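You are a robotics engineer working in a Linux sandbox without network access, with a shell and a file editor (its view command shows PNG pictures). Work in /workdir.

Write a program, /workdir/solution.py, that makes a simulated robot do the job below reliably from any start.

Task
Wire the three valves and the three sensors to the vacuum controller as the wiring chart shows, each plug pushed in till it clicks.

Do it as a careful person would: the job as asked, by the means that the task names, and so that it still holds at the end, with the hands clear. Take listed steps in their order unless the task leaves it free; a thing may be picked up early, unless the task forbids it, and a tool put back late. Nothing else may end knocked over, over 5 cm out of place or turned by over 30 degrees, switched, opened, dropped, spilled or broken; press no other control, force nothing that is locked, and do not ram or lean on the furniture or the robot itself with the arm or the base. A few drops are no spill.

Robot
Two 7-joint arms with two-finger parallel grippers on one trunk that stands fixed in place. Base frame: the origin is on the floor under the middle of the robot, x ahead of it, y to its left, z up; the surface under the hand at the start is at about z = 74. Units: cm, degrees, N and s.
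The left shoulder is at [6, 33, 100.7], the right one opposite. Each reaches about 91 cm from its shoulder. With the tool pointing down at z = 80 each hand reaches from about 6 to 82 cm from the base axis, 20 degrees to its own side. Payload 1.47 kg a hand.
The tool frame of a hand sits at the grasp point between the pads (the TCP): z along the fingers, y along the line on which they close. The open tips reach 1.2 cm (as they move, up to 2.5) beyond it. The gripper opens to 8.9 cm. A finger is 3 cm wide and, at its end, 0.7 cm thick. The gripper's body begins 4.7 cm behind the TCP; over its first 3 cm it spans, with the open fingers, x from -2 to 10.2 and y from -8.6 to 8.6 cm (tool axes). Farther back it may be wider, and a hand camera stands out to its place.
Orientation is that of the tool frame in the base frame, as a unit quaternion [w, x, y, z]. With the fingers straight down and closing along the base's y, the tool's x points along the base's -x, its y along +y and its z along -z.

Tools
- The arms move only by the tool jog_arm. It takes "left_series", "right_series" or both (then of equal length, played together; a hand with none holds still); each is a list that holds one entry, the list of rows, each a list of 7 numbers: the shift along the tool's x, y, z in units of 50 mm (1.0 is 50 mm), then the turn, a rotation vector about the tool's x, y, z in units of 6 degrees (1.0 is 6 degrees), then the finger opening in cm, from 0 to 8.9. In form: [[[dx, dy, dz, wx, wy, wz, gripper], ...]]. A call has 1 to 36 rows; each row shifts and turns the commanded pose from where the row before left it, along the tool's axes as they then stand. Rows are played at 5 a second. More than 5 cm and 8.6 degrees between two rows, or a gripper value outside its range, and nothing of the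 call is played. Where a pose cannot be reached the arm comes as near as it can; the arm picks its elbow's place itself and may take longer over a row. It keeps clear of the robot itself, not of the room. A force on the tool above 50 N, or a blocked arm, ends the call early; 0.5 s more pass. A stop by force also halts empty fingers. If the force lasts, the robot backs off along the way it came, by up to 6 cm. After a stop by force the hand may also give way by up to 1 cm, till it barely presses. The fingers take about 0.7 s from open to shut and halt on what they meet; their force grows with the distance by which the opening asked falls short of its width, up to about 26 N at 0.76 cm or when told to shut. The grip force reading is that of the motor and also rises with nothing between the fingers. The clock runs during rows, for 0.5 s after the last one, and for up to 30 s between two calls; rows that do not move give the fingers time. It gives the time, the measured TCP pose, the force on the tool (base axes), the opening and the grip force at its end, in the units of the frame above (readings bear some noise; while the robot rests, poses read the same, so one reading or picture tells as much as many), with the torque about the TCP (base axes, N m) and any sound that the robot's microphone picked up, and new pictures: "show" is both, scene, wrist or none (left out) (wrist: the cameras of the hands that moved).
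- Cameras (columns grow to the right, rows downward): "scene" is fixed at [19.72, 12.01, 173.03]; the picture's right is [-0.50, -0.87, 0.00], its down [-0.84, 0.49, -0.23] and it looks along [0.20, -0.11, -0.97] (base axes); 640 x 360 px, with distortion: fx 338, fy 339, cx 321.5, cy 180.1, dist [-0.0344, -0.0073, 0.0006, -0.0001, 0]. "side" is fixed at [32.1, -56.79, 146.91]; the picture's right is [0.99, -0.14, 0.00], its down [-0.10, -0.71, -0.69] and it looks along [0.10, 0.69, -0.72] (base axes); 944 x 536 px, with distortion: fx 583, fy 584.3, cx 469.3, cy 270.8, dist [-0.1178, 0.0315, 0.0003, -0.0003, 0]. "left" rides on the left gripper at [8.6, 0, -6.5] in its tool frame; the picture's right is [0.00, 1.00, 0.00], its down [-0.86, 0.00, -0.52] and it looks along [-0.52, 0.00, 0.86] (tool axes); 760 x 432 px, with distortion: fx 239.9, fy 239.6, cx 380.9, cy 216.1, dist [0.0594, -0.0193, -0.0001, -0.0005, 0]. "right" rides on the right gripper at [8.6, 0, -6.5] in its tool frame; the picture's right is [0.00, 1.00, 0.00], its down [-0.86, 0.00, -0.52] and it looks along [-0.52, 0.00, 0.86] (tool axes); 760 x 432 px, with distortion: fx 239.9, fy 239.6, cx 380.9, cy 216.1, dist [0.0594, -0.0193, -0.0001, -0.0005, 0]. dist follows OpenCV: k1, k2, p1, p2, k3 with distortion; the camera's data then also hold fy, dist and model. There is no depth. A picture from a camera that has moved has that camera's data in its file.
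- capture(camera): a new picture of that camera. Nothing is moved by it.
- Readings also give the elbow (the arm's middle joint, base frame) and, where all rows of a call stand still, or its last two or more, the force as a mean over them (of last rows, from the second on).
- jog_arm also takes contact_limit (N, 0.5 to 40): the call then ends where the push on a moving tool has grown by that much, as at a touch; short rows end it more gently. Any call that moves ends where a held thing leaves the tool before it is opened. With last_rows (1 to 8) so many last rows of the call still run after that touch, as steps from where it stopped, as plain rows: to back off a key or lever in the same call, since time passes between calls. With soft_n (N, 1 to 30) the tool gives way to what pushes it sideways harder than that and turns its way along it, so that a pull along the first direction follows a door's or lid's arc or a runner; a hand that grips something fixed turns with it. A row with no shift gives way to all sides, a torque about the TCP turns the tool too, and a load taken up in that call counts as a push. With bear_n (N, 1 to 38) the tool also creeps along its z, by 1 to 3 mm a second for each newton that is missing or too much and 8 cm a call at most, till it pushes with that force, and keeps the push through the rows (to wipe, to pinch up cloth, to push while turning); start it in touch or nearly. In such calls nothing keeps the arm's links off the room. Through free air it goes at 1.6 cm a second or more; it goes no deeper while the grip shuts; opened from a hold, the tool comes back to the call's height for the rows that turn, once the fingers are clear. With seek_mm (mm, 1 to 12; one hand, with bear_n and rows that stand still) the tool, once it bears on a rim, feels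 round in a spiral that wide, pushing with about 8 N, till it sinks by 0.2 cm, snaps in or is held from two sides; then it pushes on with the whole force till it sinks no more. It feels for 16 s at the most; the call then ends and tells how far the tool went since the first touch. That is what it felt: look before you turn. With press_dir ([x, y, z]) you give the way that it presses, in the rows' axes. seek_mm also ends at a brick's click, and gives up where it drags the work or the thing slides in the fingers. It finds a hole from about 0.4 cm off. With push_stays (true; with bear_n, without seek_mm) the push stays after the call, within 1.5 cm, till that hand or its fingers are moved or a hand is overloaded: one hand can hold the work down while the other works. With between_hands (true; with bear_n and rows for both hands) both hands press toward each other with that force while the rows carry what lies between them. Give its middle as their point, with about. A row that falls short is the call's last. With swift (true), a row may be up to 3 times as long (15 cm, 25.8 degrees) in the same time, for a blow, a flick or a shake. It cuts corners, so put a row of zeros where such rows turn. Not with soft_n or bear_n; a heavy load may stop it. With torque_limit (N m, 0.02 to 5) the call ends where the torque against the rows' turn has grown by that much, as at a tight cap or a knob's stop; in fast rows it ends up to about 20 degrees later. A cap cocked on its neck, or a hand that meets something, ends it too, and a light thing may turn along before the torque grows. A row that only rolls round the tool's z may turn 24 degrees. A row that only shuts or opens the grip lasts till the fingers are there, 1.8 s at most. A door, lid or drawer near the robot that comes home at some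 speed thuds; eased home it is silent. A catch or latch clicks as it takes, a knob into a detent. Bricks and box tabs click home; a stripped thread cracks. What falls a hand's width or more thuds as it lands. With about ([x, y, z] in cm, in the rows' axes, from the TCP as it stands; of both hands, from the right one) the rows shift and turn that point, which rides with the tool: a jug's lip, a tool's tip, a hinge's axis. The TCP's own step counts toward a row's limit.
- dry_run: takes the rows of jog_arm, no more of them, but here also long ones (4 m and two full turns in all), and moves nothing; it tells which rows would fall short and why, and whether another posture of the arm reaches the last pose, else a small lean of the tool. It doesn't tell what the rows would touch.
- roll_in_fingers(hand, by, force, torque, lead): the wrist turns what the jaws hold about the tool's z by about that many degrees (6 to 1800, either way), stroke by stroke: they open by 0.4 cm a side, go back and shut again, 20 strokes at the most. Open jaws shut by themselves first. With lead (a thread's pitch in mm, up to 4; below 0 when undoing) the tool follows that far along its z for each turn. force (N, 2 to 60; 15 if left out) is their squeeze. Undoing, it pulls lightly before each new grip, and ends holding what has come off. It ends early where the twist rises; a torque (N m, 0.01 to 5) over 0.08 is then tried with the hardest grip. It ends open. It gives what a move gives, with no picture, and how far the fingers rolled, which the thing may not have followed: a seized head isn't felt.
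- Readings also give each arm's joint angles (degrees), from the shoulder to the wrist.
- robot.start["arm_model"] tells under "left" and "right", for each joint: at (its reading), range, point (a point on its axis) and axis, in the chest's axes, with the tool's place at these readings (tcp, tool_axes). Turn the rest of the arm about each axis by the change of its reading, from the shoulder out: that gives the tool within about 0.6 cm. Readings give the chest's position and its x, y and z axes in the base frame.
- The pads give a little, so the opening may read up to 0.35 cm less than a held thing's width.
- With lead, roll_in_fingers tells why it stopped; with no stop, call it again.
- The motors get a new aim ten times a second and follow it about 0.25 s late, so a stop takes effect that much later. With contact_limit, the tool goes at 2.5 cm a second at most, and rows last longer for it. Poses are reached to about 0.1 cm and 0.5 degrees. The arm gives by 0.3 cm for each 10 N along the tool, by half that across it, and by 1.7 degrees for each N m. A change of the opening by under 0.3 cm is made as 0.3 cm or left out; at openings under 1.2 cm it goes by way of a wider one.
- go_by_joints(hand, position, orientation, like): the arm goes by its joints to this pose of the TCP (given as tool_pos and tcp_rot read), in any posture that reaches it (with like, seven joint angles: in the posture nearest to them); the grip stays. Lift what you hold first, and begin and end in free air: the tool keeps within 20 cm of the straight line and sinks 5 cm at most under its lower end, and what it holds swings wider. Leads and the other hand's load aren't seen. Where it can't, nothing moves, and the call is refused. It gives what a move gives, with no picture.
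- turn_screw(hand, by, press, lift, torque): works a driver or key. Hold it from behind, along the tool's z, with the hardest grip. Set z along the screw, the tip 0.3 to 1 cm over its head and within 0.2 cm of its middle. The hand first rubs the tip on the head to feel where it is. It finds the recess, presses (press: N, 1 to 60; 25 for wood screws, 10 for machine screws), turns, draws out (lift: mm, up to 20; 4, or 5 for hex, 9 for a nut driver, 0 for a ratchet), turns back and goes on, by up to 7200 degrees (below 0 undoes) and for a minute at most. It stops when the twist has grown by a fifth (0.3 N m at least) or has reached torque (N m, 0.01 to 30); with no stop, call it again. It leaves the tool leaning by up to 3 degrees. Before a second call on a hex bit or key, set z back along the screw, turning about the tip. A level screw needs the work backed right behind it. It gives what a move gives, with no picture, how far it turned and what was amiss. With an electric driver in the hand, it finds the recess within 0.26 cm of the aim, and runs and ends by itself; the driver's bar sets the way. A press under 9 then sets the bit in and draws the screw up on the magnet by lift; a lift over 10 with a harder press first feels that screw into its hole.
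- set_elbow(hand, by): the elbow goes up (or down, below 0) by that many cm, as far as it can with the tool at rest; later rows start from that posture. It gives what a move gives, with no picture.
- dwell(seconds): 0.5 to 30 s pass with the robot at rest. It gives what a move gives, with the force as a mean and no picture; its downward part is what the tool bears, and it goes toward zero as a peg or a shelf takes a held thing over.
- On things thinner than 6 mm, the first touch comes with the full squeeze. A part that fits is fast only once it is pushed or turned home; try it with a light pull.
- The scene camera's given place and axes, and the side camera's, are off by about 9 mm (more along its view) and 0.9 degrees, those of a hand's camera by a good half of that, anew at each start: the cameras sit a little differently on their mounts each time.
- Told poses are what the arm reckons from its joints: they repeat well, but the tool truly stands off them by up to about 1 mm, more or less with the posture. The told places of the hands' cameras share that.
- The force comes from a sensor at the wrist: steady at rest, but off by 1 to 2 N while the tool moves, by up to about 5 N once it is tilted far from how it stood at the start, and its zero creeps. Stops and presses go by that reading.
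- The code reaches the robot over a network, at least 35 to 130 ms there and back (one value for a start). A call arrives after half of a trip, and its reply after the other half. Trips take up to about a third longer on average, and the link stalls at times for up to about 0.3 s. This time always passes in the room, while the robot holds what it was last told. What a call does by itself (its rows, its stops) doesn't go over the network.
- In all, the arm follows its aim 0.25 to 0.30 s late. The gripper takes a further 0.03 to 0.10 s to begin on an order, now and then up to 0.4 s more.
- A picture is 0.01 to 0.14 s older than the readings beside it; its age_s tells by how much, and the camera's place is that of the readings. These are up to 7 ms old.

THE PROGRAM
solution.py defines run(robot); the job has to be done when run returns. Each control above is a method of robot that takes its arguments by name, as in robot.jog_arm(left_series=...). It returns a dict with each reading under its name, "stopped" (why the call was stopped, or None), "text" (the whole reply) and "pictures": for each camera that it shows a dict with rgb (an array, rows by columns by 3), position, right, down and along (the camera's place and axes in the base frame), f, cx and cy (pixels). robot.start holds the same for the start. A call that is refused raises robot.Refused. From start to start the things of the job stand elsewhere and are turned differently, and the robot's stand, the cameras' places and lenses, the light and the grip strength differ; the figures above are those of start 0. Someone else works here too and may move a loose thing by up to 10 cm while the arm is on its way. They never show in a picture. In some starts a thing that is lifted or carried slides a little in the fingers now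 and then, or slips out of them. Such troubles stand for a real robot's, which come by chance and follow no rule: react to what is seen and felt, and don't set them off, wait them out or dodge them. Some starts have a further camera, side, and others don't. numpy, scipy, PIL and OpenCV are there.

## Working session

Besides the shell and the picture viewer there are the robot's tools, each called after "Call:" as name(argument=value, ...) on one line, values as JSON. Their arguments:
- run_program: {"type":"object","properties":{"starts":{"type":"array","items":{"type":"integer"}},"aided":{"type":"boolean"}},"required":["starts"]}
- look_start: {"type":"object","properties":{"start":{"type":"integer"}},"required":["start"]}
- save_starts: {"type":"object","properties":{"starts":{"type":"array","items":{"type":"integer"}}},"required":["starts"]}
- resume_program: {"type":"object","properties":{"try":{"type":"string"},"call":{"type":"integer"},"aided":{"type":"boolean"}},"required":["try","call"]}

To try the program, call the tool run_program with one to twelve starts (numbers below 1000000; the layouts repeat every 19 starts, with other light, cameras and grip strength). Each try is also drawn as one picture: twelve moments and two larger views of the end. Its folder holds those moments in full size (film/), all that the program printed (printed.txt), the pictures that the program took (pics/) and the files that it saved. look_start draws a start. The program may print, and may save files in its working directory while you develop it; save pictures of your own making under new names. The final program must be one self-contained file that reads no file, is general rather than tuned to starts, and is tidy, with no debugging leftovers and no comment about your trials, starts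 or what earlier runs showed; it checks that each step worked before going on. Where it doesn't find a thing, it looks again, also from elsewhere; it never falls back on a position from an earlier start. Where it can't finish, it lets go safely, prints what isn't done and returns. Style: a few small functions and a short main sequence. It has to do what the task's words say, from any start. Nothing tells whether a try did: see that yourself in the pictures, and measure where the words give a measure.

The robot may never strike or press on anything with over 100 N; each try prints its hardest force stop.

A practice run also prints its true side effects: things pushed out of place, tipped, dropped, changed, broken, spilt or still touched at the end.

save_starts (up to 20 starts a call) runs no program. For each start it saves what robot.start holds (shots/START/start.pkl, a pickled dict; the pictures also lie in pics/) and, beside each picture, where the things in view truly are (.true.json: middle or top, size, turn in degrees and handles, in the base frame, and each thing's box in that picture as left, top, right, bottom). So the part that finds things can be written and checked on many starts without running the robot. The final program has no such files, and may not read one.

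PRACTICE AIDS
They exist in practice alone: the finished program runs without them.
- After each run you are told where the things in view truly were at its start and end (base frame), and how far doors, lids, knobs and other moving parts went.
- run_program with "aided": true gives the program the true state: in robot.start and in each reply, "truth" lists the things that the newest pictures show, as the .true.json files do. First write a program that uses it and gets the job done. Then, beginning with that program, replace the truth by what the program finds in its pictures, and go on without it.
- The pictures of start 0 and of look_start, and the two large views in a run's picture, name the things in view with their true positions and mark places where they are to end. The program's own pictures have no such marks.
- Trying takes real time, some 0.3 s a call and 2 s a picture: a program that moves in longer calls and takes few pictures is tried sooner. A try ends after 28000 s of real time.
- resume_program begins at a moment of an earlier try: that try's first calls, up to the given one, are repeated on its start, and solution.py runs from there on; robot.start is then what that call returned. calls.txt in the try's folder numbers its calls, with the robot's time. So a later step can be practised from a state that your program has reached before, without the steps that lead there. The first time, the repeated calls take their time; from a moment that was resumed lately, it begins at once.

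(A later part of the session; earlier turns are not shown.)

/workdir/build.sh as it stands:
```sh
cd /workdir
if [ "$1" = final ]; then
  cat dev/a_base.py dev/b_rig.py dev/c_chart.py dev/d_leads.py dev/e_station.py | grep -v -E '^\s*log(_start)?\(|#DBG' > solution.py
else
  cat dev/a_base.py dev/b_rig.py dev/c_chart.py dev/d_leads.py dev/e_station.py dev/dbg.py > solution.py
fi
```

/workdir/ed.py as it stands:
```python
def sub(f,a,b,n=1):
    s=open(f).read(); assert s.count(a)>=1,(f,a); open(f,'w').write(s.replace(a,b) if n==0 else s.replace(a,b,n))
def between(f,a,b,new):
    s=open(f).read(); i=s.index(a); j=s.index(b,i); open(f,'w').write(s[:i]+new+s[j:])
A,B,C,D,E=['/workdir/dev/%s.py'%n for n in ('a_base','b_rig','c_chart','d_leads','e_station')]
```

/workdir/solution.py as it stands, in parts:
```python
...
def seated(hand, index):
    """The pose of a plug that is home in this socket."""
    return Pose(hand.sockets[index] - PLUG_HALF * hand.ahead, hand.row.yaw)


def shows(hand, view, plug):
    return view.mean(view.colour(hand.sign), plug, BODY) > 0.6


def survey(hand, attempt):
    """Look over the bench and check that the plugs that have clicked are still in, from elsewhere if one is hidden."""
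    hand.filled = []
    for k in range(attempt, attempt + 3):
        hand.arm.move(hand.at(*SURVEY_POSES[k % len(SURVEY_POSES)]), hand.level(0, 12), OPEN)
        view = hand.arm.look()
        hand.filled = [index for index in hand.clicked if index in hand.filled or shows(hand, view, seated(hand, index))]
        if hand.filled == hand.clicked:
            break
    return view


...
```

```bash
cd /workdir; cat > /tmp/e.py <<'EOF'
from ed import *
sub(E,"        hand.filled = [index for index in hand.clicked if index in hand.filled or shows(hand, view, seated(hand, index))]\n",
      "        hand.filled = [i for i in hand.clicked if i in hand.filled or shows(hand, view, seated(hand, i))]\n")
EOF
PYTHONPATH=. python3 /tmp/e.py; sh build.sh final; python3 lint.py; awk 'length>120{print FILENAME": "FNR": "length}' solution.py; python3 -c "import solution"; md5sum solution.py; cp solution.py /workdir/final_039.py
```

```text
unused top {'run'}
trace_cords long 26
1a508ee79811847f769e4e429c9dbe02  solution.py
```

Call:
run_program(starts=[114,115,116,117,118,119,120,121,122,123])

```text
start 114: the program ran to its end; ended at 839 s after 454 calls; force stops 0; side effects: none; picture: runs/039_start114/film.png
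truly, at the start (base frame, cm): orange lead middle [31.5, 13.7, 74.5]; orange plug middle [40.6, 11.0, 74.6], turned 64.0 degrees; orange plug middle [38.6, 7.7, 74.6], turned 63.0 degrees; orange lead middle [33.6, 18.9, 74.3]; orange plug middle [42.6, 21.6, 74.6], turned 96.0 degrees; orange plug middle [42.8, 18.1, 74.6], turned 98.0 degrees; orange lead middle [31.4, 34.5, 74.3]; orange plug middle [40.9, 33.7, 74.6], turned 71.0 degrees; orange plug middle [39.4, 29.4, 74.6], turned 71.0 degrees; blue lead middle [38.6, -0.1, 74.3]; blue plug middle [48.1, 2.1, 74.6], turned 89.0 degrees; blue plug middle [48.0, -2.5, 74.6], turned 90.0 degrees; blue lead middle [30.3, -5.9, 74.3]; blue plug middle [40.0, -6.5, 74.6], turned 73.0 degrees; blue plug middle [38.7, -10.9, 74.6], turned 73.0 degrees; blue lead middle [37.0, -22.0, 74.3]
truly, at the end (base frame, cm): orange lead middle [43.2, 14.9, 76.2]; orange plug middle [51.8, 21.8, 77.6], turned 90.0 degrees; orange plug middle [51.7, 7.9, 77.6], turned 90.0 degrees; orange lead middle [43.0, 20.9, 75.9]; orange plug middle [51.7, 26.5, 77.6], turned 90.0 degrees; orange plug middle [51.7, 15.5, 77.6], turned 89.0 degrees; orange lead middle [44.1, 21.5, 76.3]; orange plug middle [51.7, 31.2, 77.6], turned 91.0 degrees; orange plug middle [51.6, 11.7, 77.5], turned 90.0 degrees; blue lead middle [43.9, -5.2, 76.5]; blue plug middle [51.9, 4.1, 77.6], turned 91.0 degrees; blue plug middle [51.9, -14.5, 77.6], turned 89.0 degrees; blue lead middle [42.9, -4.7, 75.9]; blue plug middle [51.9, 0.3, 77.6], turned 90.0 degrees; blue plug middle [52.0, -9.8, 77.6], turned 90.0 degrees; blue lead middle [43.4, -11.3, 76.5]
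The valves are wired
The sensors are wired

start 115: the program ran to its end; ended at 966 s after 512 calls; force stops 0; side effects: none; picture: runs/039_start115/film.png
truly, at the start (base frame, cm): orange lead middle [37.7, 4.5, 74.3]; orange plug middle [47.0, 6.3, 74.6], turned 87.0 degrees; orange plug middle [46.8, 1.7, 74.6], turned 87.0 degrees; orange lead middle [44.5, 18.8, 74.3]; orange plug middle [53.2, 15.0, 74.6], turned 53.0 degrees; orange plug middle [50.4, 11.4, 74.6], turned 53.0 degrees; orange lead middle [41.9, 27.8, 74.3]; orange plug middle [51.0, 30.5, 74.6], turned 93.0 degrees; orange plug middle [51.2, 25.9, 74.6], turned 93.0 degrees; blue lead middle [44.3, -1.4, 74.3]; blue plug middle [54.1, -1.5, 74.6], turned 72.0 degrees; blue plug middle [52.7, -5.8, 74.6], turned 72.0 degrees; blue lead middle [39.3, -11.5, 74.3]; blue plug middle [49.0, -11.1, 74.6], turned 79.0 degrees; blue plug middle [48.0, -15.6, 74.6], turned 79.0 degrees; blue lead middle [29.5, -19.7, 74.2]
truly, at the end (base frame, cm): orange lead middle [48.6, 10.0, 76.0]; orange plug middle [56.7, 16.8, 77.6], turned 90.0 degrees; orange plug middle [56.7, 2.9, 77.6], turned 90.0 degrees; orange lead middle [48.1, 17.2, 76.4]; orange plug middle [56.7, 21.5, 77.5], turned 90.0 degrees; orange plug middle [56.8, 10.5, 77.6], turned 90.0 degrees; orange lead middle [49.1, 16.2, 76.4]; orange plug middle [56.8, 26.2, 77.6], turned 90.0 degrees; orange plug middle [56.6, 6.8, 77.6], turned 88.0 degrees; blue lead middle [48.9, -10.3, 76.5]; blue plug middle [56.9, -0.9, 77.6], turned 91.0 degrees; blue plug middle [57.0, -19.5, 77.6], turned 90.0 degrees; blue lead middle [47.9, -9.7, 75.9]; blue plug middle [57.0, -4.7, 77.6], turned 90.0 degrees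; blue plug middle [57.0, -14.8, 77.6], turned 90.0 degrees; blue lead middle [48.4, -16.3, 76.4]
The valves are wired
The sensors are wired

start 116: the program ran to its end; ended at 878 s after 460 calls; force stops 0; side effects: none; picture: runs/039_start116/film.png
truly, at the start (base frame, cm): orange lead middle [31.7, 0.3, 74.3]; orange plug middle [40.6, 3.7, 74.6], turned 97.0 degrees; orange plug middle [41.1, -0.9, 74.6], turned 97.0 degrees; orange lead middle [31.8, 7.8, 74.3]; orange plug middle [40.1, 12.5, 74.6], turned 105.0 degrees; orange plug middle [41.3, 8.0, 74.6], turned 105.0 degrees; orange lead middle [33.7, 19.5, 74.3]; orange plug middle [42.4, 23.1, 74.6], turned 98.0 degrees; orange plug middle [43.1, 18.5, 74.6], turned 98.0 degrees; blue lead middle [32.6, -6.7, 74.5]; blue plug middle [42.2, -5.3, 74.6], turned 85.0 degrees; blue plug middle [41.8, -9.7, 74.6], turned 83.0 degrees; blue lead middle [38.5, -12.2, 74.3]; blue plug middle [47.7, -15.0, 74.6], turned 60.0 degrees; blue plug middle [45.4, -19.0, 74.6], turned 60.0 degrees; blue lead middle [31.6, -26.6, 74.3]
truly, at the end (base frame, cm): orange lead middle [43.2, 4.9, 76.2]; orange plug middle [51.7, 11.8, 77.6], turned 91.0 degrees; orange plug middle [51.7, -2.1, 77.6], turned 89.0 degrees; orange lead middle [43.0, 11.0, 75.9]; orange plug middle [51.8, 16.5, 77.6], turned 90.0 degrees; orange plug middle [51.8, 5.5, 77.6], turned 90.0 degrees; orange lead middle [44.1, 11.5, 76.7]; orange plug middle [51.7, 21.2, 77.7], turned 90.0 degrees; orange plug middle [51.6, 1.8, 77.6], turned 89.0 degrees; blue lead middle [44.0, -15.1, 76.4]; blue plug middle [52.0, -5.9, 77.6], turned 90.0 degrees; blue plug middle [51.9, -24.5, 77.6], turned 90.0 degrees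; blue lead middle [42.9, -14.8, 76.0]; blue plug middle [52.0, -9.7, 77.6], turned 90.0 degrees; blue plug middle [52.0, -19.8, 77.6], turned 90.0 degrees; blue lead middle [43.5, -21.3, 76.4]
The valves are wired
The sensors are wired

start 117: the program ran to its end; ended at 953 s after 492 calls; force stops 0; side effects: none; picture: runs/039_start117/film.png
truly, at the start (base frame, cm): orange lead middle [38.0, 3.6, 74.3]; orange plug middle [47.2, 6.1, 74.6], turned 91.0 degrees; orange plug middle [47.3, 1.5, 74.6], turned 91.0 degrees; orange lead middle [42.3, 12.2, 74.3]; orange plug middle [50.0, 17.7, 74.6], turned 112.0 degrees; orange plug middle [51.7, 13.4, 74.6], turned 112.0 degrees; orange lead middle [43.4, 29.7, 74.3]; orange plug middle [52.6, 27.5, 74.6], turned 62.0 degrees; orange plug middle [50.5, 23.4, 74.6], turned 62.0 degrees; blue lead middle [40.5, -6.7, 74.3]; blue plug middle [49.2, -2.3, 74.6], turned 103.0 degrees; blue plug middle [50.3, -6.8, 74.6], turned 103.0 degrees; blue lead middle [38.3, -14.0, 74.3]; blue plug middle [47.6, -11.4, 74.6], turned 92.0 degrees; blue plug middle [47.8, -16.0, 74.6], turned 92.0 degrees; blue lead middle [42.5, -28.3, 74.3]
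truly, at the end (base frame, cm): orange lead middle [48.2, 9.9, 76.0]; orange plug middle [56.7, 16.8, 77.5], turned 91.0 degrees; orange plug middle [56.6, 2.9, 77.6], turned 90.0 degrees; orange lead middle [49.3, 16.7, 76.2]; orange plug middle [56.8, 26.2, 77.6], turned 90.0 degrees; orange plug middle [56.7, 6.7, 77.6], turned 90.0 degrees; orange lead middle [48.4, 14.3, 75.8]; orange plug middle [56.8, 21.5, 77.6], turned 90.0 degrees; orange plug middle [56.7, 10.5, 77.5], turned 90.0 degrees; blue lead middle [49.0, -10.1, 76.3]; blue plug middle [57.0, -0.9, 77.6], turned 90.0 degrees; blue plug middle [57.0, -19.5, 77.6], turned 90.0 degrees; blue lead middle [48.0, -9.7, 76.0]; blue plug middle [57.0, -4.7, 77.6], turned 90.0 degrees; blue plug middle [57.0, -14.8, 77.6], turned 90.0 degrees; blue lead middle [48.5, -16.3, 76.3]
The valves are wired
The sensors are wired

start 118: the program ran to its end; ended at 1054 s after 528 calls; force stops 0; side effects: none; picture: runs/039_start118/film.png
truly, at the start (base frame, cm): orange lead middle [27.5, -8.3, 74.3]; orange plug middle [35.2, -2.9, 74.6], turned 111.0 degrees; orange plug middle [36.9, -7.2, 74.6], turned 111.0 degrees; orange lead middle [30.7, 3.6, 74.3]; orange plug middle [39.0, 8.3, 74.6], turned 106.0 degrees; orange plug middle [40.2, 3.9, 74.6], turned 106.0 degrees; orange lead middle [30.7, 23.2, 74.3]; orange plug middle [39.7, 20.3, 74.6], turned 58.0 degrees; orange plug middle [37.3, 16.4, 74.6], turned 58.0 degrees; blue lead middle [25.5, -11.9, 74.5]; blue plug middle [35.2, -11.5, 74.7], turned 83.0 degrees; blue plug middle [34.5, -15.4, 74.6], turned 81.0 degrees; blue lead middle [23.4, -23.5, 74.4]; blue plug middle [32.4, -22.1, 74.6], turned -76.0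 degrees; blue plug middle [32.1, -26.6, 74.7], turned -116.0 degrees; blue lead middle [33.1, -35.0, 74.3]
truly, at the end (base frame, cm): orange lead middle [38.2, 0.0, 76.2]; orange plug middle [46.8, 6.8, 77.6], turned 90.0 degrees; orange plug middle [46.7, -7.1, 77.6], turned 89.0 degrees; orange lead middle [38.0, 5.9, 75.9]; orange plug middle [46.8, 11.5, 77.6], turned 90.0 degrees; orange plug middle [46.8, 0.5, 77.6], turned 90.0 degrees; orange lead middle [39.1, 6.5, 76.6]; orange plug middle [46.8, 16.2, 77.6], turned 90.0 degrees; orange plug middle [46.6, -3.2, 77.6], turned 89.0 degrees; blue lead middle [39.5, -20.6, 75.5]; blue plug middle [47.0, -10.9, 77.6], turned 90.0 degrees; blue plug middle [47.0, -29.5, 77.6], turned 90.0 degrees; blue lead middle [39.5, -21.8, 77.0]; blue plug middle [46.9, -24.8, 77.6], turned -90.0 degrees; blue plug middle [47.0, -14.7, 77.6], turned -90.0 degrees; blue lead middle [38.3, -26.3, 76.8]
The valves are wired
The sensors are wired

start 119: the program ran to its end; ended at 852 s after 451 calls; force stops 0; side effects: none; picture: runs/039_start119/film.png
truly, at the start (base frame, cm): orange lead middle [32.6, -0.7, 74.3]; orange plug middle [41.3, 2.9, 74.6], turned 98.0 degrees; orange plug middle [42.0, -1.6, 74.6], turned 98.0 degrees; orange lead middle [31.6, 9.5, 74.3]; orange plug middle [40.1, 13.7, 74.6], turned 102.0 degrees; orange plug middle [41.1, 9.2, 74.6], turned 102.0 degrees; orange lead middle [32.9, 21.1, 74.3]; orange plug middle [42.0, 23.5, 74.6], turned 90.0 degrees; orange plug middle [42.1, 18.9, 74.6], turned 91.0 degrees; blue lead middle [34.7, -10.5, 74.3]; blue plug middle [43.3, -6.0, 74.6], turned 104.0 degrees; blue plug middle [44.4, -10.5, 74.6],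 turned 104.0 degrees; blue lead middle [32.9, -19.3, 74.3]; blue plug middle [41.8, -15.3, 74.6], turned 101.0 degrees; blue plug middle [42.6, -19.8, 74.6], turned 101.0 degrees; blue lead middle [33.0, -27.2, 74.3]
truly, at the end (base frame, cm): orange lead middle [43.2, 4.9, 76.1]; orange plug middle [51.8, 11.8, 77.6], turned 90.0 degrees; orange plug middle [51.8, -2.1, 77.5], turned 90.0 degrees; orange lead middle [43.0, 11.0, 75.9]; orange plug middle [51.8, 16.5, 77.6], turned 90.0 degrees; orange plug middle [51.8, 5.5, 77.6], turned 90.0 degrees; orange lead middle [44.1, 11.4, 76.7]; orange plug middle [51.7, 21.2, 77.6], turned 90.0 degrees; orange plug middle [51.8, 1.7, 77.6], turned 90.0 degrees; blue lead middle [43.9, -15.1, 76.3]; blue plug middle [52.0, -5.9, 77.6], turned 90.0 degrees; blue plug middle [51.9, -24.5, 77.6], turned 90.0 degrees; blue lead middle [42.9, -14.7, 76.0]; blue plug middle [51.9, -9.7, 77.6], turned 90.0 degrees; blue plug middle [51.9, -19.8, 77.6], turned 90.0 degrees; blue lead middle [43.4, -21.3, 76.4]
The valves are wired
The sensors are wired

start 120: the program ran to its end; ended at 904 s after 483 calls; force stops 0; side effects: none; picture: runs/039_start120/film.png
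truly, at the start (base frame, cm): orange lead middle [31.7, 7.1, 74.6]; orange plug middle [38.2, 14.0, 74.7], turned 122.0 degrees; orange plug middle [40.9, 9.6, 74.7], turned 119.0 degrees; orange lead middle [39.7, 18.7, 74.3]; orange plug middle [48.9, 20.8, 74.6], turned 88.0 degrees; orange plug middle [48.8, 16.2, 74.6], turned 88.0 degrees; orange lead middle [36.8, 31.1, 74.3]; orange plug middle [44.3, 36.9, 74.6], turned 114.0 degrees; orange plug middle [46.2, 32.7, 74.6], turned 114.0 degrees; blue lead middle [34.4, 7.0, 74.3]; blue plug middle [43.7, 4.6, 74.6], turned 62.0 degrees; blue plug middle [41.7, 0.5, 74.6], turned 60.0 degrees; blue lead middle [37.0, -10.3, 74.3]; blue plug middle [46.2, -7.1, 74.6], turned 96.0 degrees; blue plug middle [46.7, -11.7, 74.6], turned 95.0 degrees; blue lead middle [38.9, -17.8, 74.3]
truly, at the end (base frame, cm): orange lead middle [43.2, 14.9, 76.2]; orange plug middle [51.8, 21.8, 77.6], turned 90.0 degrees; orange plug middle [51.8, 7.9, 77.6], turned 90.0 degrees; orange lead middle [43.0, 20.9, 75.9]; orange plug middle [51.8, 26.5, 77.6], turned 90.0 degrees; orange plug middle [51.6, 15.5, 77.6], turned 90.0 degrees; orange lead middle [44.1, 21.4, 76.7]; orange plug middle [51.8, 31.2, 77.7], turned 91.0 degrees; orange plug middle [51.8, 11.7, 77.6], turned 90.0 degrees; blue lead middle [44.0, -5.1, 76.4]; blue plug middle [52.0, 4.1, 77.6], turned 90.0 degrees; blue plug middle [52.0, -14.5, 77.6], turned 90.0 degrees; blue lead middle [42.8, -4.8, 76.0]; blue plug middle [51.9, 0.3, 77.6], turned 90.0 degrees; blue plug middle [51.9, -9.8, 77.6], turned 90.0 degrees; blue lead middle [43.5, -11.3, 76.4]
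The valves are wired
The sensors are wired

start 121: the program ran to its end; ended at 892 s after 454 calls; force stops 0; side effects: none; picture: runs/039_start121/film.png
truly, at the start (base frame, cm): orange lead middle [46.0, 15.1, 74.3]; orange plug middle [54.7, 18.7, 74.6], turned 98.0 degrees; orange plug middle [55.4, 14.2, 74.6], turned 98.0 degrees; orange lead middle [41.6, 27.4, 74.3]; orange plug middle [50.8, 29.6, 74.6], turned 90.0 degrees; orange plug middle [50.8, 25.0, 74.6], turned 90.0 degrees; orange lead middle [42.7, 38.1, 74.3]; orange plug middle [52.2, 38.2, 74.6], turned 77.0 degrees; orange plug middle [51.2, 33.7, 74.6], turned 77.0 degrees; blue lead middle [47.2, 6.5, 74.3]; blue plug middle [56.3, 10.0, 74.6], turned 97.0 degrees; blue plug middle [56.9, 5.4, 74.6], turned 97.0 degrees; blue lead middle [38.0, -0.5, 74.3]; blue plug middle [47.6, 1.1, 74.6], turned 86.0 degrees; blue plug middle [47.3, -3.5, 74.6], turned 86.0 degrees; blue lead middle [49.6, -18.8, 74.3]
truly, at the end (base frame, cm): orange lead middle [53.1, 19.9, 76.1]; orange plug middle [61.6, 26.8, 77.6], turned 91.0 degrees; orange plug middle [61.6, 13.0, 77.6], turned 90.0 degrees; orange lead middle [53.0, 26.0, 75.9]; orange plug middle [61.8, 31.5, 77.6], turned 90.0 degrees; orange plug middle [61.7, 20.5, 77.6], turned 90.0 degrees; orange lead middle [54.1, 26.5, 76.7]; orange plug middle [61.7, 36.2, 77.7], turned 90.0 degrees; orange plug middle [61.7, 16.7, 77.5], turned 89.0 degrees; blue lead middle [54.0, -0.1, 76.0]; blue plug middle [61.9, 9.1, 77.6], turned 91.0 degrees; blue plug middle [61.9, -9.5, 77.6], turned 90.0 degrees; blue lead middle [53.0, 0.3, 76.0]; blue plug middle [62.0, 5.3, 77.6], turned 90.0 degrees; blue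 plug middle [62.0, -4.8, 77.6], turned 90.0 degrees; blue lead middle [53.5, -6.3, 76.2]
The valves are wired
The sensors are wired

start 122: the program ran to its end; ended at 850 s after 456 calls; force stops 0; side effects: none; picture: runs/039_start122/film.png
truly, at the start (base frame, cm): orange lead middle [34.4, -3.2, 74.3]; orange plug middle [43.9, -2.7, 74.6], turned 79.0 degrees; orange plug middle [43.0, -7.2, 74.6], turned 79.0 degrees; orange lead middle [35.0, 8.8, 74.5]; orange plug middle [44.1, 7.9, 74.6], turned 70.0 degrees; orange plug middle [43.5, 4.4, 74.6], turned 75.0 degrees; orange lead middle [34.8, 12.3, 74.3]; orange plug middle [42.5, 17.7, 74.6], turned 115.0 degrees; orange plug middle [43.7, 14.9, 74.6], turned 119.0 degrees; blue lead middle [35.5, -18.0, 74.3]; blue plug middle [42.5, -12.1, 74.6], turned 111.0 degrees; blue plug middle [45.8, -16.6, 74.6], turned 107.0 degrees; blue lead middle [35.0, -20.5, 74.6]; blue plug middle [44.6, -21.8, 74.7], turned 70.0 degrees; blue plug middle [43.1, -25.7, 74.6], turned 70.0 degrees; blue lead middle [27.8, -34.7, 74.3]
truly, at the end (base frame, cm): orange lead middle [43.3, -0.1, 76.1]; orange plug middle [51.8, 6.8, 77.6], turned 90.0 degrees; orange plug middle [51.8, -7.1, 77.6], turned 90.0 degrees; orange lead middle [43.0, 6.1, 75.9]; orange plug middle [51.8, 11.5, 77.6], turned 90.0 degrees; orange plug middle [51.8, 0.5, 77.6], turned 90.0 degrees; orange lead middle [44.1, 6.5, 76.6]; orange plug middle [51.7, 16.2, 77.6], turned 90.0 degrees; orange plug middle [51.7, -3.2, 77.6], turned 89.0 degrees; blue lead middle [44.0, -20.1, 76.3]; blue plug middle [52.0, -10.9, 77.6], turned 91.0 degrees; blue plug middle [52.0, -29.5, 77.6], turned 90.0 degrees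; blue lead middle [42.9, -19.7, 76.0]; blue plug middle [51.9, -14.7, 77.6], turned 90.0 degrees; blue plug middle [51.9, -24.8, 77.6], turned 90.0 degrees; blue lead middle [43.4, -26.3, 76.3]
The valves are wired
The sensors are wired

start 123: the program ran to its end; ended at 893 s after 469 calls; force stops 0; side effects: none; picture: runs/039_start123/film.png
truly, at the start (base frame, cm): orange lead middle [37.0, -5.0, 74.3]; orange plug middle [46.1, -2.4, 74.6], turned 92.0 degrees; orange plug middle [46.3, -7.0, 74.6], turned 92.0 degrees; orange lead middle [37.6, 4.5, 74.3]; orange plug middle [46.1, 8.8, 74.6], turned 103.0 degrees; orange plug middle [47.1, 4.3, 74.6], turned 103.0 degrees; orange lead middle [41.7, 24.9, 74.3]; orange plug middle [50.6, 21.7, 74.6], turned 56.0 degrees; orange plug middle [48.0, 17.8, 74.6], turned 56.0 degrees; blue lead middle [39.0, -11.9, 74.3]; blue plug middle [48.7, -10.6, 74.6], turned 84.0 degrees; blue plug middle [48.2, -15.2, 74.6], turned 84.0 degrees; blue lead middle [43.4, -19.5, 74.3]; blue plug middle [53.1, -19.2, 74.6], turned 79.0 degrees; blue plug middle [52.1, -23.7, 74.6], turned 79.0 degrees; blue lead middle [45.8, -33.7, 74.3]
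truly, at the end (base frame, cm): orange lead middle [48.2, -0.1, 76.2]; orange plug middle [56.8, 6.8, 77.6], turned 90.0 degrees; orange plug middle [56.8, -7.1, 77.6], turned 90.0 degrees; orange lead middle [47.9, 5.9, 75.9]; orange plug middle [56.7, 11.5, 77.6], turned 90.0 degrees; orange plug middle [56.6, 0.5, 77.6], turned 90.0 degrees; orange lead middle [49.1, 6.4, 76.7]; orange plug middle [56.8, 16.2, 77.6], turned 90.0 degrees; orange plug middle [56.8, -3.3, 77.6], turned 89.0 degrees; blue lead middle [48.9, -20.2, 76.4]; blue plug middle [57.0, -10.9, 77.6], turned 91.0 degrees; blue plug middle [57.0, -29.4, 77.6], turned 89.0 degrees; blue lead middle [48.0, -19.9, 75.8]; blue plug middle [56.9, -14.7, 77.6], turned 90.0 degrees; blue plug middle [56.9, -24.8, 77.6], turned 90.0 degrees; blue lead middle [48.4, -26.3, 76.5]
The valves are wired
The sensors are wired
```

View /workdir/runs/039_start118/film.png

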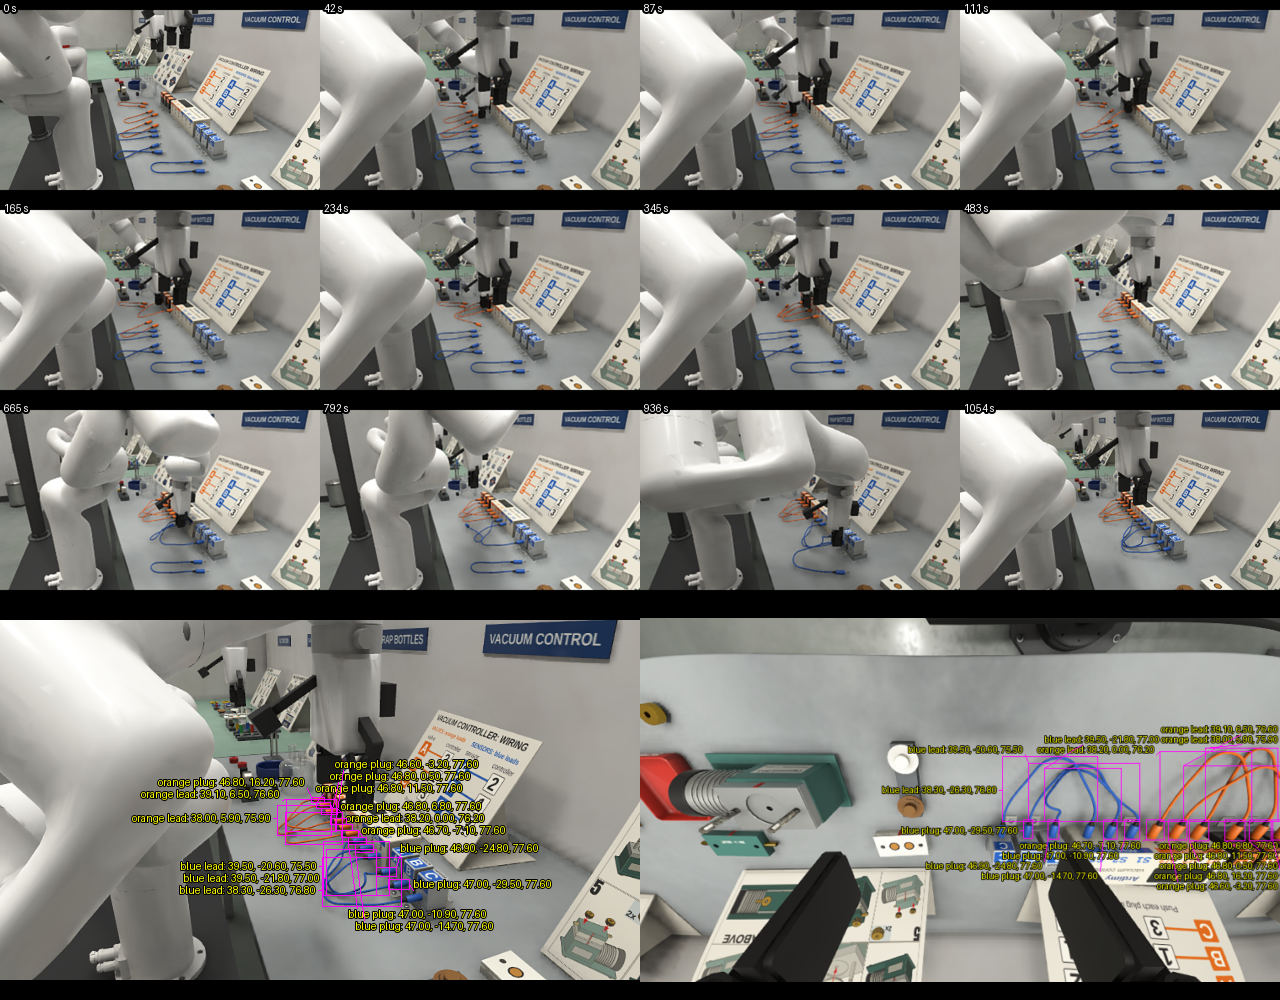

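Call:
run_program(starts=[124,125,126,127,128,129,130,131,132])

```text
start 124: the program ran to its end; ended at 1076 s after 543 calls; force stops 0; side effects: none; picture: runs/040_start124/film.png
truly, at the start (base frame, cm): orange lead middle [39.8, 20.1, 74.3]; orange plug middle [48.9, 17.3, 74.6], turned 60.0 degrees; orange plug middle [46.5, 13.5, 74.6], turned 60.0 degrees; orange lead middle [39.7, 27.0, 74.3]; orange plug middle [49.1, 26.9, 74.6], turned 76.0 degrees; orange plug middle [48.0, 22.4, 74.6], turned 71.0 degrees; orange lead middle [41.9, 33.9, 74.3]; orange plug middle [51.2, 35.4, 74.6], turned 85.0 degrees; orange plug middle [50.8, 30.8, 74.6], turned 85.0 degrees; blue lead middle [40.1, 5.3, 74.3]; blue plug middle [49.2, 8.8, 74.6], turned 97.0 degrees; blue plug middle [49.8, 4.2, 74.6], turned 97.0 degrees; blue lead middle [36.0, -4.3, 74.3]; blue plug middle [44.8, -0.2, 74.6], turned 102.0 degrees; blue plug middle [45.8, -4.7, 74.6], turned 102.0 degrees; blue lead middle [40.2, -13.7, 74.3]
truly, at the end (base frame, cm): orange lead middle [48.2, 19.9, 76.2]; orange plug middle [56.8, 26.8, 77.6], turned 91.0 degrees; orange plug middle [56.8, 12.9, 77.6], turned 90.0 degrees; orange lead middle [49.5, 25.4, 76.9]; orange plug middle [56.7, 36.1, 77.6], turned 92.0 degrees; orange plug middle [56.8, 16.7, 77.5], turned 89.0 degrees; orange lead middle [48.1, 27.3, 76.1]; orange plug middle [56.7, 31.5, 77.6], turned 90.0 degrees; orange plug middle [56.7, 20.6, 77.6], turned 88.0 degrees; blue lead middle [49.0, -0.1, 76.3]; blue plug middle [57.0, 9.1, 77.6], turned 91.0 degrees; blue plug middle [57.0, -9.5, 77.6], turned 89.0 degrees; blue lead middle [47.9, 0.2, 76.0]; blue plug middle [56.9, 5.3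, 77.6], turned 90.0 degrees; blue plug middle [57.0, -4.8, 77.6], turned 90.0 degrees; blue lead middle [48.4, -6.3, 76.4]
The valves are wired
The sensors are wired

start 125: the program ran to its end; ended at 970 s after 513 calls; force stops 0; side effects: none; picture: runs/040_start125/film.png
truly, at the start (base frame, cm): orange lead middle [33.2, 1.1, 74.3]; orange plug middle [40.0, 7.8, 74.6], turned 122.0 degrees; orange plug middle [42.2, 3.7, 74.6], turned 122.0 degrees; orange lead middle [31.1, 12.8, 74.3]; orange plug middle [39.1, 18.0, 74.6], turned 109.0 degrees; orange plug middle [40.6, 13.7, 74.6], turned 109.0 degrees; orange lead middle [23.8, 23.9, 74.3]; orange plug middle [33.3, 24.5, 74.6], turned 80.0 degrees; orange plug middle [32.4, 20.0, 74.6], turned 80.0 degrees; blue lead middle [30.9, -9.1, 74.8]; blue plug middle [39.6, -5.0, 74.6], turned -58.0 degrees; blue plug middle [39.7, -8.2, 74.7], turned -94.0 degrees; blue lead middle [26.0, -12.5, 74.3]; blue plug middle [35.7, -11.2, 74.6], turned 84.0 degrees; blue plug middle [35.1, -15.8, 74.6], turned 84.0 degrees; blue lead middle [31.5, -29.6, 74.3]
truly, at the end (base frame, cm): orange lead middle [38.2, 9.9, 76.2]; orange plug middle [46.8, 16.8, 77.6], turned 90.0 degrees; orange plug middle [46.7, 2.9, 77.6], turned 90.0 degrees; orange lead middle [38.0, 16.0, 75.9]; orange plug middle [46.8, 21.5, 77.6], turned 90.0 degrees; orange plug middle [46.6, 10.5, 77.6], turned 90.0 degrees; orange lead middle [39.1, 16.4, 76.6]; orange plug middle [46.8, 26.2, 77.6], turned 90.0 degrees; orange plug middle [46.8, 6.7, 77.6], turned 89.0 degrees; blue lead middle [39.2, -10.4, 76.1]; blue plug middle [47.0, -19.5, 77.6], turned 90.0 degrees; blue plug middle [46.9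, -0.9, 77.6], turned -90.0 degrees; blue lead middle [38.1, -9.3, 75.6]; blue plug middle [47.0, -4.7, 77.6], turned 90.0 degrees; blue plug middle [47.0, -14.8, 77.6], turned 90.0 degrees; blue lead middle [38.5, -16.4, 76.2]
The valves are wired
The sensors are wired

start 126: the program ran to its end; ended at 975 s after 519 calls; force stops 0; side effects: none; picture: runs/040_start126/film.png
truly, at the start (base frame, cm): orange lead middle [34.6, 7.6, 74.3]; orange plug middle [43.8, 10.1, 74.6], turned 91.0 degrees; orange plug middle [43.8, 5.5, 74.6], turned 91.0 degrees; orange lead middle [30.4, 19.3, 74.3]; orange plug middle [39.4, 16.6, 74.6], turned 59.0 degrees; orange plug middle [37.2, 12.5, 74.6], turned 60.0 degrees; orange lead middle [30.2, 18.6, 74.9]; orange plug middle [35.2, 26.3, 74.6], turned -29.0 degrees; orange plug middle [38.5, 21.5, 74.6], turned -76.0 degrees; blue lead middle [33.6, -7.6, 74.5]; blue plug middle [41.4, -1.9, 74.7], turned 113.0 degrees; blue plug middle [43.1, -5.8, 74.7], turned 111.0 degrees; blue lead middle [35.0, -11.0, 74.3]; blue plug middle [44.8, -11.7, 74.6], turned 72.0 degrees; blue plug middle [43.1, -16.1, 74.6], turned 76.0 degrees; blue lead middle [28.4, -25.7, 74.3]
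truly, at the end (base frame, cm): orange lead middle [43.2, 9.8, 75.9]; orange plug middle [51.7, 16.8, 77.5], turned 90.0 degrees; orange plug middle [51.7, 2.9, 77.6], turned 89.0 degrees; orange lead middle [44.2, 16.4, 76.4]; orange plug middle [51.7, 26.2, 77.6], turned 91.0 degrees; orange plug middle [51.8, 6.7, 77.6], turned 90.0 degrees; orange lead middle [42.9, 16.0, 76.6]; orange plug middle [51.8, 10.5, 77.5], turned -90.0 degrees; orange plug middle [51.8, 21.5, 77.6], turned -90.0 degrees; blue lead middle [44.0, -10.6, 76.8]; blue plug middle [52.0, -19.5, 77.6], turned -90.0 degrees; blue plug middle [52.0, -0.9, 77.6], turned -89.0 degrees; blue lead middle [42.9, -9.7, 76.0]; blue plug middle [52.0, -4.7, 77.6], turned 90.0 degrees; blue plug middle [51.9, -14.8, 77.6], turned 90.0 degrees; blue lead middle [43.4, -16.3, 76.5]
The valves are wired
The sensors are wired

start 127: the program ran to its end; ended at 855 s after 447 calls; force stops 0; side effects: none; picture: runs/040_start127/film.png
truly, at the start (base frame, cm): orange lead middle [36.4, 10.4, 74.3]; orange plug middle [45.7, 12.0, 74.6], turned 87.0 degrees; orange plug middle [45.5, 7.4, 74.6], turned 86.0 degrees; orange lead middle [35.8, 17.7, 74.3]; orange plug middle [44.9, 20.4, 74.6], turned 93.0 degrees; orange plug middle [45.1, 15.8, 74.6], turned 93.0 degrees; orange lead middle [31.1, 28.0, 74.3]; orange plug middle [39.7, 32.1, 74.6], turned 101.0 degrees; orange plug middle [40.6, 27.6, 74.6], turned 101.0 degrees; blue lead middle [38.5, 3.8, 74.3]; blue plug middle [48.3, 3.1, 74.6], turned 72.0 degrees; blue plug middle [46.8, -1.3, 74.6], turned 72.0 degrees; blue lead middle [31.7, -9.3, 74.3]; blue plug middle [40.5, -5.4, 74.6], turned 100.0 degrees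; blue plug middle [41.4, -9.9, 74.6], turned 100.0 degrees; blue lead middle [36.5, -23.4, 74.3]
truly, at the end (base frame, cm): orange lead middle [43.2, 14.9, 76.2]; orange plug middle [51.8, 21.8, 77.6], turned 91.0 degrees; orange plug middle [51.7, 7.9, 77.6], turned 90.0 degrees; orange lead middle [43.0, 20.9, 75.8]; orange plug middle [51.7, 26.5, 77.5], turned 89.0 degrees; orange plug middle [51.8, 15.5, 77.6], turned 90.0 degrees; orange lead middle [44.1, 21.5, 76.6]; orange plug middle [51.7, 31.2, 77.5], turned 90.0 degrees; orange plug middle [51.7, 11.8, 77.6], turned 89.0 degrees; blue lead middle [44.0, -5.1, 76.4]; blue plug middle [52.0, 4.1, 77.6], turned 90.0 degrees; blue plug middle [52.0, -14.5, 77.6], turned 90.0 degrees; blue lead middle [42.9, -4.7, 76.0]; blue plug middle [52.0, 0.3, 77.6], turned 90.0 degrees; blue plug middle [51.9, -9.8, 77.6], turned 90.0 degrees; blue lead middle [43.4, -11.3, 76.4]
The valves are wired
The sensors are wired

start 128: the program ran to its end; ended at 935 s after 479 calls; force stops 0; side effects: none; picture: runs/040_start128/film.png
truly, at the start (base frame, cm): orange lead middle [46.7, -1.4, 74.3]; orange plug middle [55.0, 3.2, 74.6], turned 105.0 degrees; orange plug middle [56.2, -1.2, 74.6], turned 105.0 degrees; orange lead middle [47.1, 13.7, 74.3]; orange plug middle [56.5, 13.1, 74.6], turned 72.0 degrees; orange plug middle [55.1, 8.7, 74.6], turned 72.0 degrees; orange lead middle [47.3, 26.1, 74.3]; orange plug middle [56.6, 27.9, 74.6], turned 87.0 degrees; orange plug middle [56.3, 23.3, 74.6], turned 87.0 degrees; blue lead middle [46.3, -8.5, 74.3]; blue plug middle [55.6, -5.4, 74.6], turned 95.0 degrees; blue plug middle [55.9, -10.0, 74.6], turned 95.0 degrees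; blue lead middle [40.7, -14.5, 74.3]; blue plug middle [50.1, -16.9, 74.6], turned 62.0 degrees; blue plug middle [48.0, -21.0, 74.6], turned 62.0 degrees; blue lead middle [43.4, -25.5, 74.3]
truly, at the end (base frame, cm): orange lead middle [53.2, 4.9, 76.2]; orange plug middle [61.8, 11.8, 77.6], turned 90.0 degrees; orange plug middle [61.8, -2.1, 77.6], turned 90.0 degrees; orange lead middle [53.0, 10.9, 75.9]; orange plug middle [61.6, 16.5, 77.6], turned 90.0 degrees; orange plug middle [61.8, 5.5, 77.6], turned 90.0 degrees; orange lead middle [54.0, 11.4, 76.8]; orange plug middle [61.7, 21.2, 77.7], turned 91.0 degrees; orange plug middle [61.7, 1.8, 77.6], turned 89.0 degrees; blue lead middle [53.8, -15.1, 76.5]; blue plug middle [61.9, -5.9, 77.6], turned 91.0 degrees; blue plug middle [61.9, -24.5, 77.6], turned 90.0 degrees; blue lead middle [52.9, -14.7, 75.9]; blue plug middle [61.9, -9.7, 77.6], turned 90.0 degrees; blue plug middle [61.9, -19.8, 77.6], turned 90.0 degrees; blue lead middle [53.4, -21.3, 76.4]
The valves are wired
The sensors are wired

start 129: the program ran to its end; ended at 1079 s after 527 calls; force stops 0; side effects: none; picture: runs/040_start129/film.png
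truly, at the start (base frame, cm): orange lead middle [48.4, -3.8, 74.3]; orange plug middle [57.4, -0.7, 74.6], turned 95.0 degrees; orange plug middle [57.8, -5.3, 74.6], turned 95.0 degrees; orange lead middle [38.8, 5.8, 74.3]; orange plug middle [48.2, 5.0, 74.6], turned 71.0 degrees; orange plug middle [46.8, 0.7, 74.6], turned 71.0 degrees; orange lead middle [47.7, 8.5, 74.3]; orange plug middle [56.5, 10.4, 74.6], turned 97.0 degrees; orange plug middle [57.1, 5.8, 74.6], turned 97.0 degrees; blue lead middle [46.0, -14.0, 74.3]; blue plug middle [55.2, -10.9, 74.6], turned 95.0 degrees; blue plug middle [55.6, -15.5, 74.6], turned 95.0 degrees; blue lead middle [42.6, -20.2, 74.3]; blue plug middle [52.3, -19.1, 74.6], turned 83.0 degrees; blue plug middle [51.7, -23.7, 74.6], turned 83.0 degrees; blue lead middle [38.9, -33.1, 74.3]
truly, at the end (base frame, cm): orange lead middle [54.1, 6.5, 76.5]; orange plug middle [61.7, 16.2, 77.6], turned 90.0 degrees; orange plug middle [61.6, -3.2, 77.6], turned 89.0 degrees; orange lead middle [53.1, -0.1, 76.4]; orange plug middle [61.7, 6.8, 77.5], turned 90.0 degrees; orange plug middle [61.6, -7.1, 77.6], turned 89.0 degrees; orange lead middle [53.1, 6.8, 75.9]; orange plug middle [61.7, 11.5, 77.6], turned 90.0 degrees; orange plug middle [61.8, 0.5, 77.6], turned 90.0 degrees; blue lead middle [53.9, -20.1, 76.5]; blue plug middle [62.0, -10.9, 77.6], turned 90.0 degrees; blue plug middle [62.0, -29.5, 77.6], turned 90.0 degrees; blue lead middle [52.9, -19.7, 76.0]; blue plug middle [62.0, -14.7, 77.6], turned 90.0 degrees; blue plug middle [61.9, -24.8, 77.6], turned 90.0 degrees; blue lead middle [53.4, -26.3, 76.5]
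The valves are wired
The sensors are wired

start 130: the program ran to its end; ended at 1021 s after 542 calls; force stops 0; side effects: none; picture: runs/040_start130/film.png
truly, at the start (base frame, cm): orange lead middle [29.0, 6.3, 74.3]; orange plug middle [37.7, 2.7, 74.6], turned 54.0 degrees; orange plug middle [35.1, -0.9, 74.6], turned 54.0 degrees; orange lead middle [26.7, 11.0, 74.5]; orange plug middle [36.0, 11.8, 74.6], turned 82.0 degrees; orange plug middle [35.7, 8.4, 74.7], turned 84.0 degrees; orange lead middle [27.9, 21.4, 74.3]; orange plug middle [37.0, 24.2, 74.6], turned 93.0 degrees; orange plug middle [37.3, 19.6, 74.6], turned 93.0 degrees; blue lead middle [26.2, -8.0, 74.3]; blue plug middle [35.8, -5.4, 74.6], turned 96.0 degrees; blue plug middle [35.4, -9.3, 74.6], turned 96.0 degrees; blue lead middle [23.2, -17.0, 74.4]; blue plug middle [32.3, -16.3, 74.6], turned -81.0 degrees; blue plug middle [31.6, -20.5, 74.8], turned -119.0 degrees; blue lead middle [31.8, -28.0, 74.3]
truly, at the end (base frame, cm): orange lead middle [38.2, 4.9, 76.3]; orange plug middle [46.8, 11.8, 77.6], turned 90.0 degrees; orange plug middle [46.8, -2.1, 77.6], turned 90.0 degrees; orange lead middle [38.0, 10.9, 75.9]; orange plug middle [46.8, 16.5, 77.6], turned 90.0 degrees; orange plug middle [46.8, 5.5, 77.6], turned 90.0 degrees; orange lead middle [39.1, 11.4, 76.8]; orange plug middle [46.7, 21.2, 77.7], turned 91.0 degrees; orange plug middle [46.8, 1.7, 77.6], turned 90.0 degrees; blue lead middle [39.3, -15.8, 75.7]; blue plug middle [47.0, -5.9, 77.6], turned 90.0 degrees; blue plug middle [46.9, -24.5, 77.6], turned 90.0 degrees; blue lead middle [40.4, -17.6, 76.8]; blue plug middle [47.0, -19.8, 77.6], turned -90.0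 degrees; blue plug middle [47.0, -9.7, 77.6], turned -89.0 degrees; blue lead middle [38.4, -21.3, 76.8]
The valves are wired
The sensors are wired

start 131: the program ran to its end; ended at 907 s after 494 calls; force stops 0; side effects: none; picture: runs/040_start131/film.png
truly, at the start (base frame, cm): orange lead middle [32.7, 7.1, 74.3]; orange plug middle [41.9, 9.4, 74.6], turned 90.0 degrees; orange plug middle [41.9, 4.8, 74.6], turned 90.0 degrees; orange lead middle [25.3, 16.3, 74.3]; orange plug middle [34.7, 16.8, 74.6], turned 79.0 degrees; orange plug middle [33.9, 12.3, 74.6], turned 79.0 degrees; orange lead middle [28.7, 22.8, 74.3]; orange plug middle [37.8, 25.4, 74.6], turned 92.0 degrees; orange plug middle [37.9, 20.8, 74.6], turned 92.0 degrees; blue lead middle [25.9, -0.8, 74.3]; blue plug middle [35.4, 1.0, 74.6], turned 87.0 degrees; blue plug middle [35.2, -3.6, 74.6], turned 87.0 degrees; blue lead middle [29.6, -12.3, 74.3]; blue plug middle [39.1, -10.1, 74.6], turned 89.0 degrees; blue plug middle [39.0, -14.7, 74.6], turned 89.0 degrees; blue lead middle [24.8, -21.3, 74.3]
truly, at the end (base frame, cm): orange lead middle [38.2, 9.8, 75.9]; orange plug middle [46.7, 16.8, 77.6], turned 91.0 degrees; orange plug middle [46.6, 3.0, 77.5], turned 89.0 degrees; orange lead middle [37.9, 16.0, 76.3]; orange plug middle [46.8, 21.5, 77.6], turned 90.0 degrees; orange plug middle [46.7, 10.5, 77.6], turned 90.0 degrees; orange lead middle [39.2, 16.4, 76.4]; orange plug middle [46.8, 26.2, 77.6], turned 91.0 degrees; orange plug middle [46.8, 6.7, 77.6], turned 89.0 degrees; blue lead middle [39.0, -10.1, 76.3]; blue plug middle [47.0, -0.9, 77.6], turned 91.0 degrees; blue plug middle [47.0, -19.5, 77.6], turned 90.0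 degrees; blue lead middle [37.9, -9.8, 76.0]; blue plug middle [46.9, -4.7, 77.6], turned 90.0 degrees; blue plug middle [47.0, -14.8, 77.6], turned 90.0 degrees; blue lead middle [38.4, -16.3, 76.3]
The valves are wired
The sensors are wired

start 132: the program ran to its end; ended at 1747 s after 823 calls; force stops 0; side effects: none; picture: runs/040_start132/film.png
truly, at the start (base frame, cm): orange lead middle [37.8, 11.5, 74.3]; orange plug middle [47.2, 12.9, 74.6], turned 85.0 degrees; orange plug middle [46.8, 8.3, 74.6], turned 85.0 degrees; orange lead middle [28.4, 19.8, 74.3]; orange plug middle [37.8, 20.9, 74.7], turned 82.0 degrees; orange plug middle [37.3, 16.3, 74.6], turned 82.0 degrees; orange lead middle [34.0, 24.4, 74.4]; orange plug middle [41.3, 30.3, 74.6], turned 115.0 degrees; orange plug middle [43.3, 26.2, 74.6], turned 115.0 degrees; blue lead middle [32.3, 2.1, 74.3]; blue plug middle [41.6, 4.8, 74.6], turned 92.0 degrees; blue plug middle [41.8, 0.2, 74.6], turned 93.0 degrees; blue lead middle [31.1, -9.3, 74.3]; blue plug middle [40.7, -7.8, 74.6], turned 86.0 degrees; blue plug middle [40.3, -12.4, 74.6], turned 86.0 degrees; blue lead middle [33.6, -20.5, 74.3]
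truly, at the end (base frame, cm): orange lead middle [45.1, 17.1, 77.1]; orange plug middle [51.7, 21.7, 77.5], turned 92.0 degrees; orange plug middle [51.6, 8.0, 77.5], turned 88.0 degrees; orange lead middle [45.5, 22.0, 76.4]; orange plug middle [51.7, 26.5, 77.6], turned -90.0 degrees; orange plug middle [51.8, 15.5, 77.6], turned 90.0 degrees; orange lead middle [44.8, 22.3, 75.9]; orange plug middle [51.7, 31.2, 77.6], turned 91.0 degrees; orange plug middle [51.7, 11.8, 77.6], turned 88.0 degrees; blue lead middle [44.0, -5.1, 76.3]; blue plug middle [52.0, 4.1, 77.6], turned 91.0 degrees; blue plug middle [52.0, -14.5, 77.6], turned 90.0 degrees; blue lead middle [42.9, -4.8, 76.0]; blue plug middle [51.9, 0.3, 77.6], turned 90.0 degrees; blue plug middle [51.9, -9.8, 77.6], turned 90.0 degrees; blue lead middle [43.4, -11.3, 76.4]
The valves are wired
The sensors are wired
```

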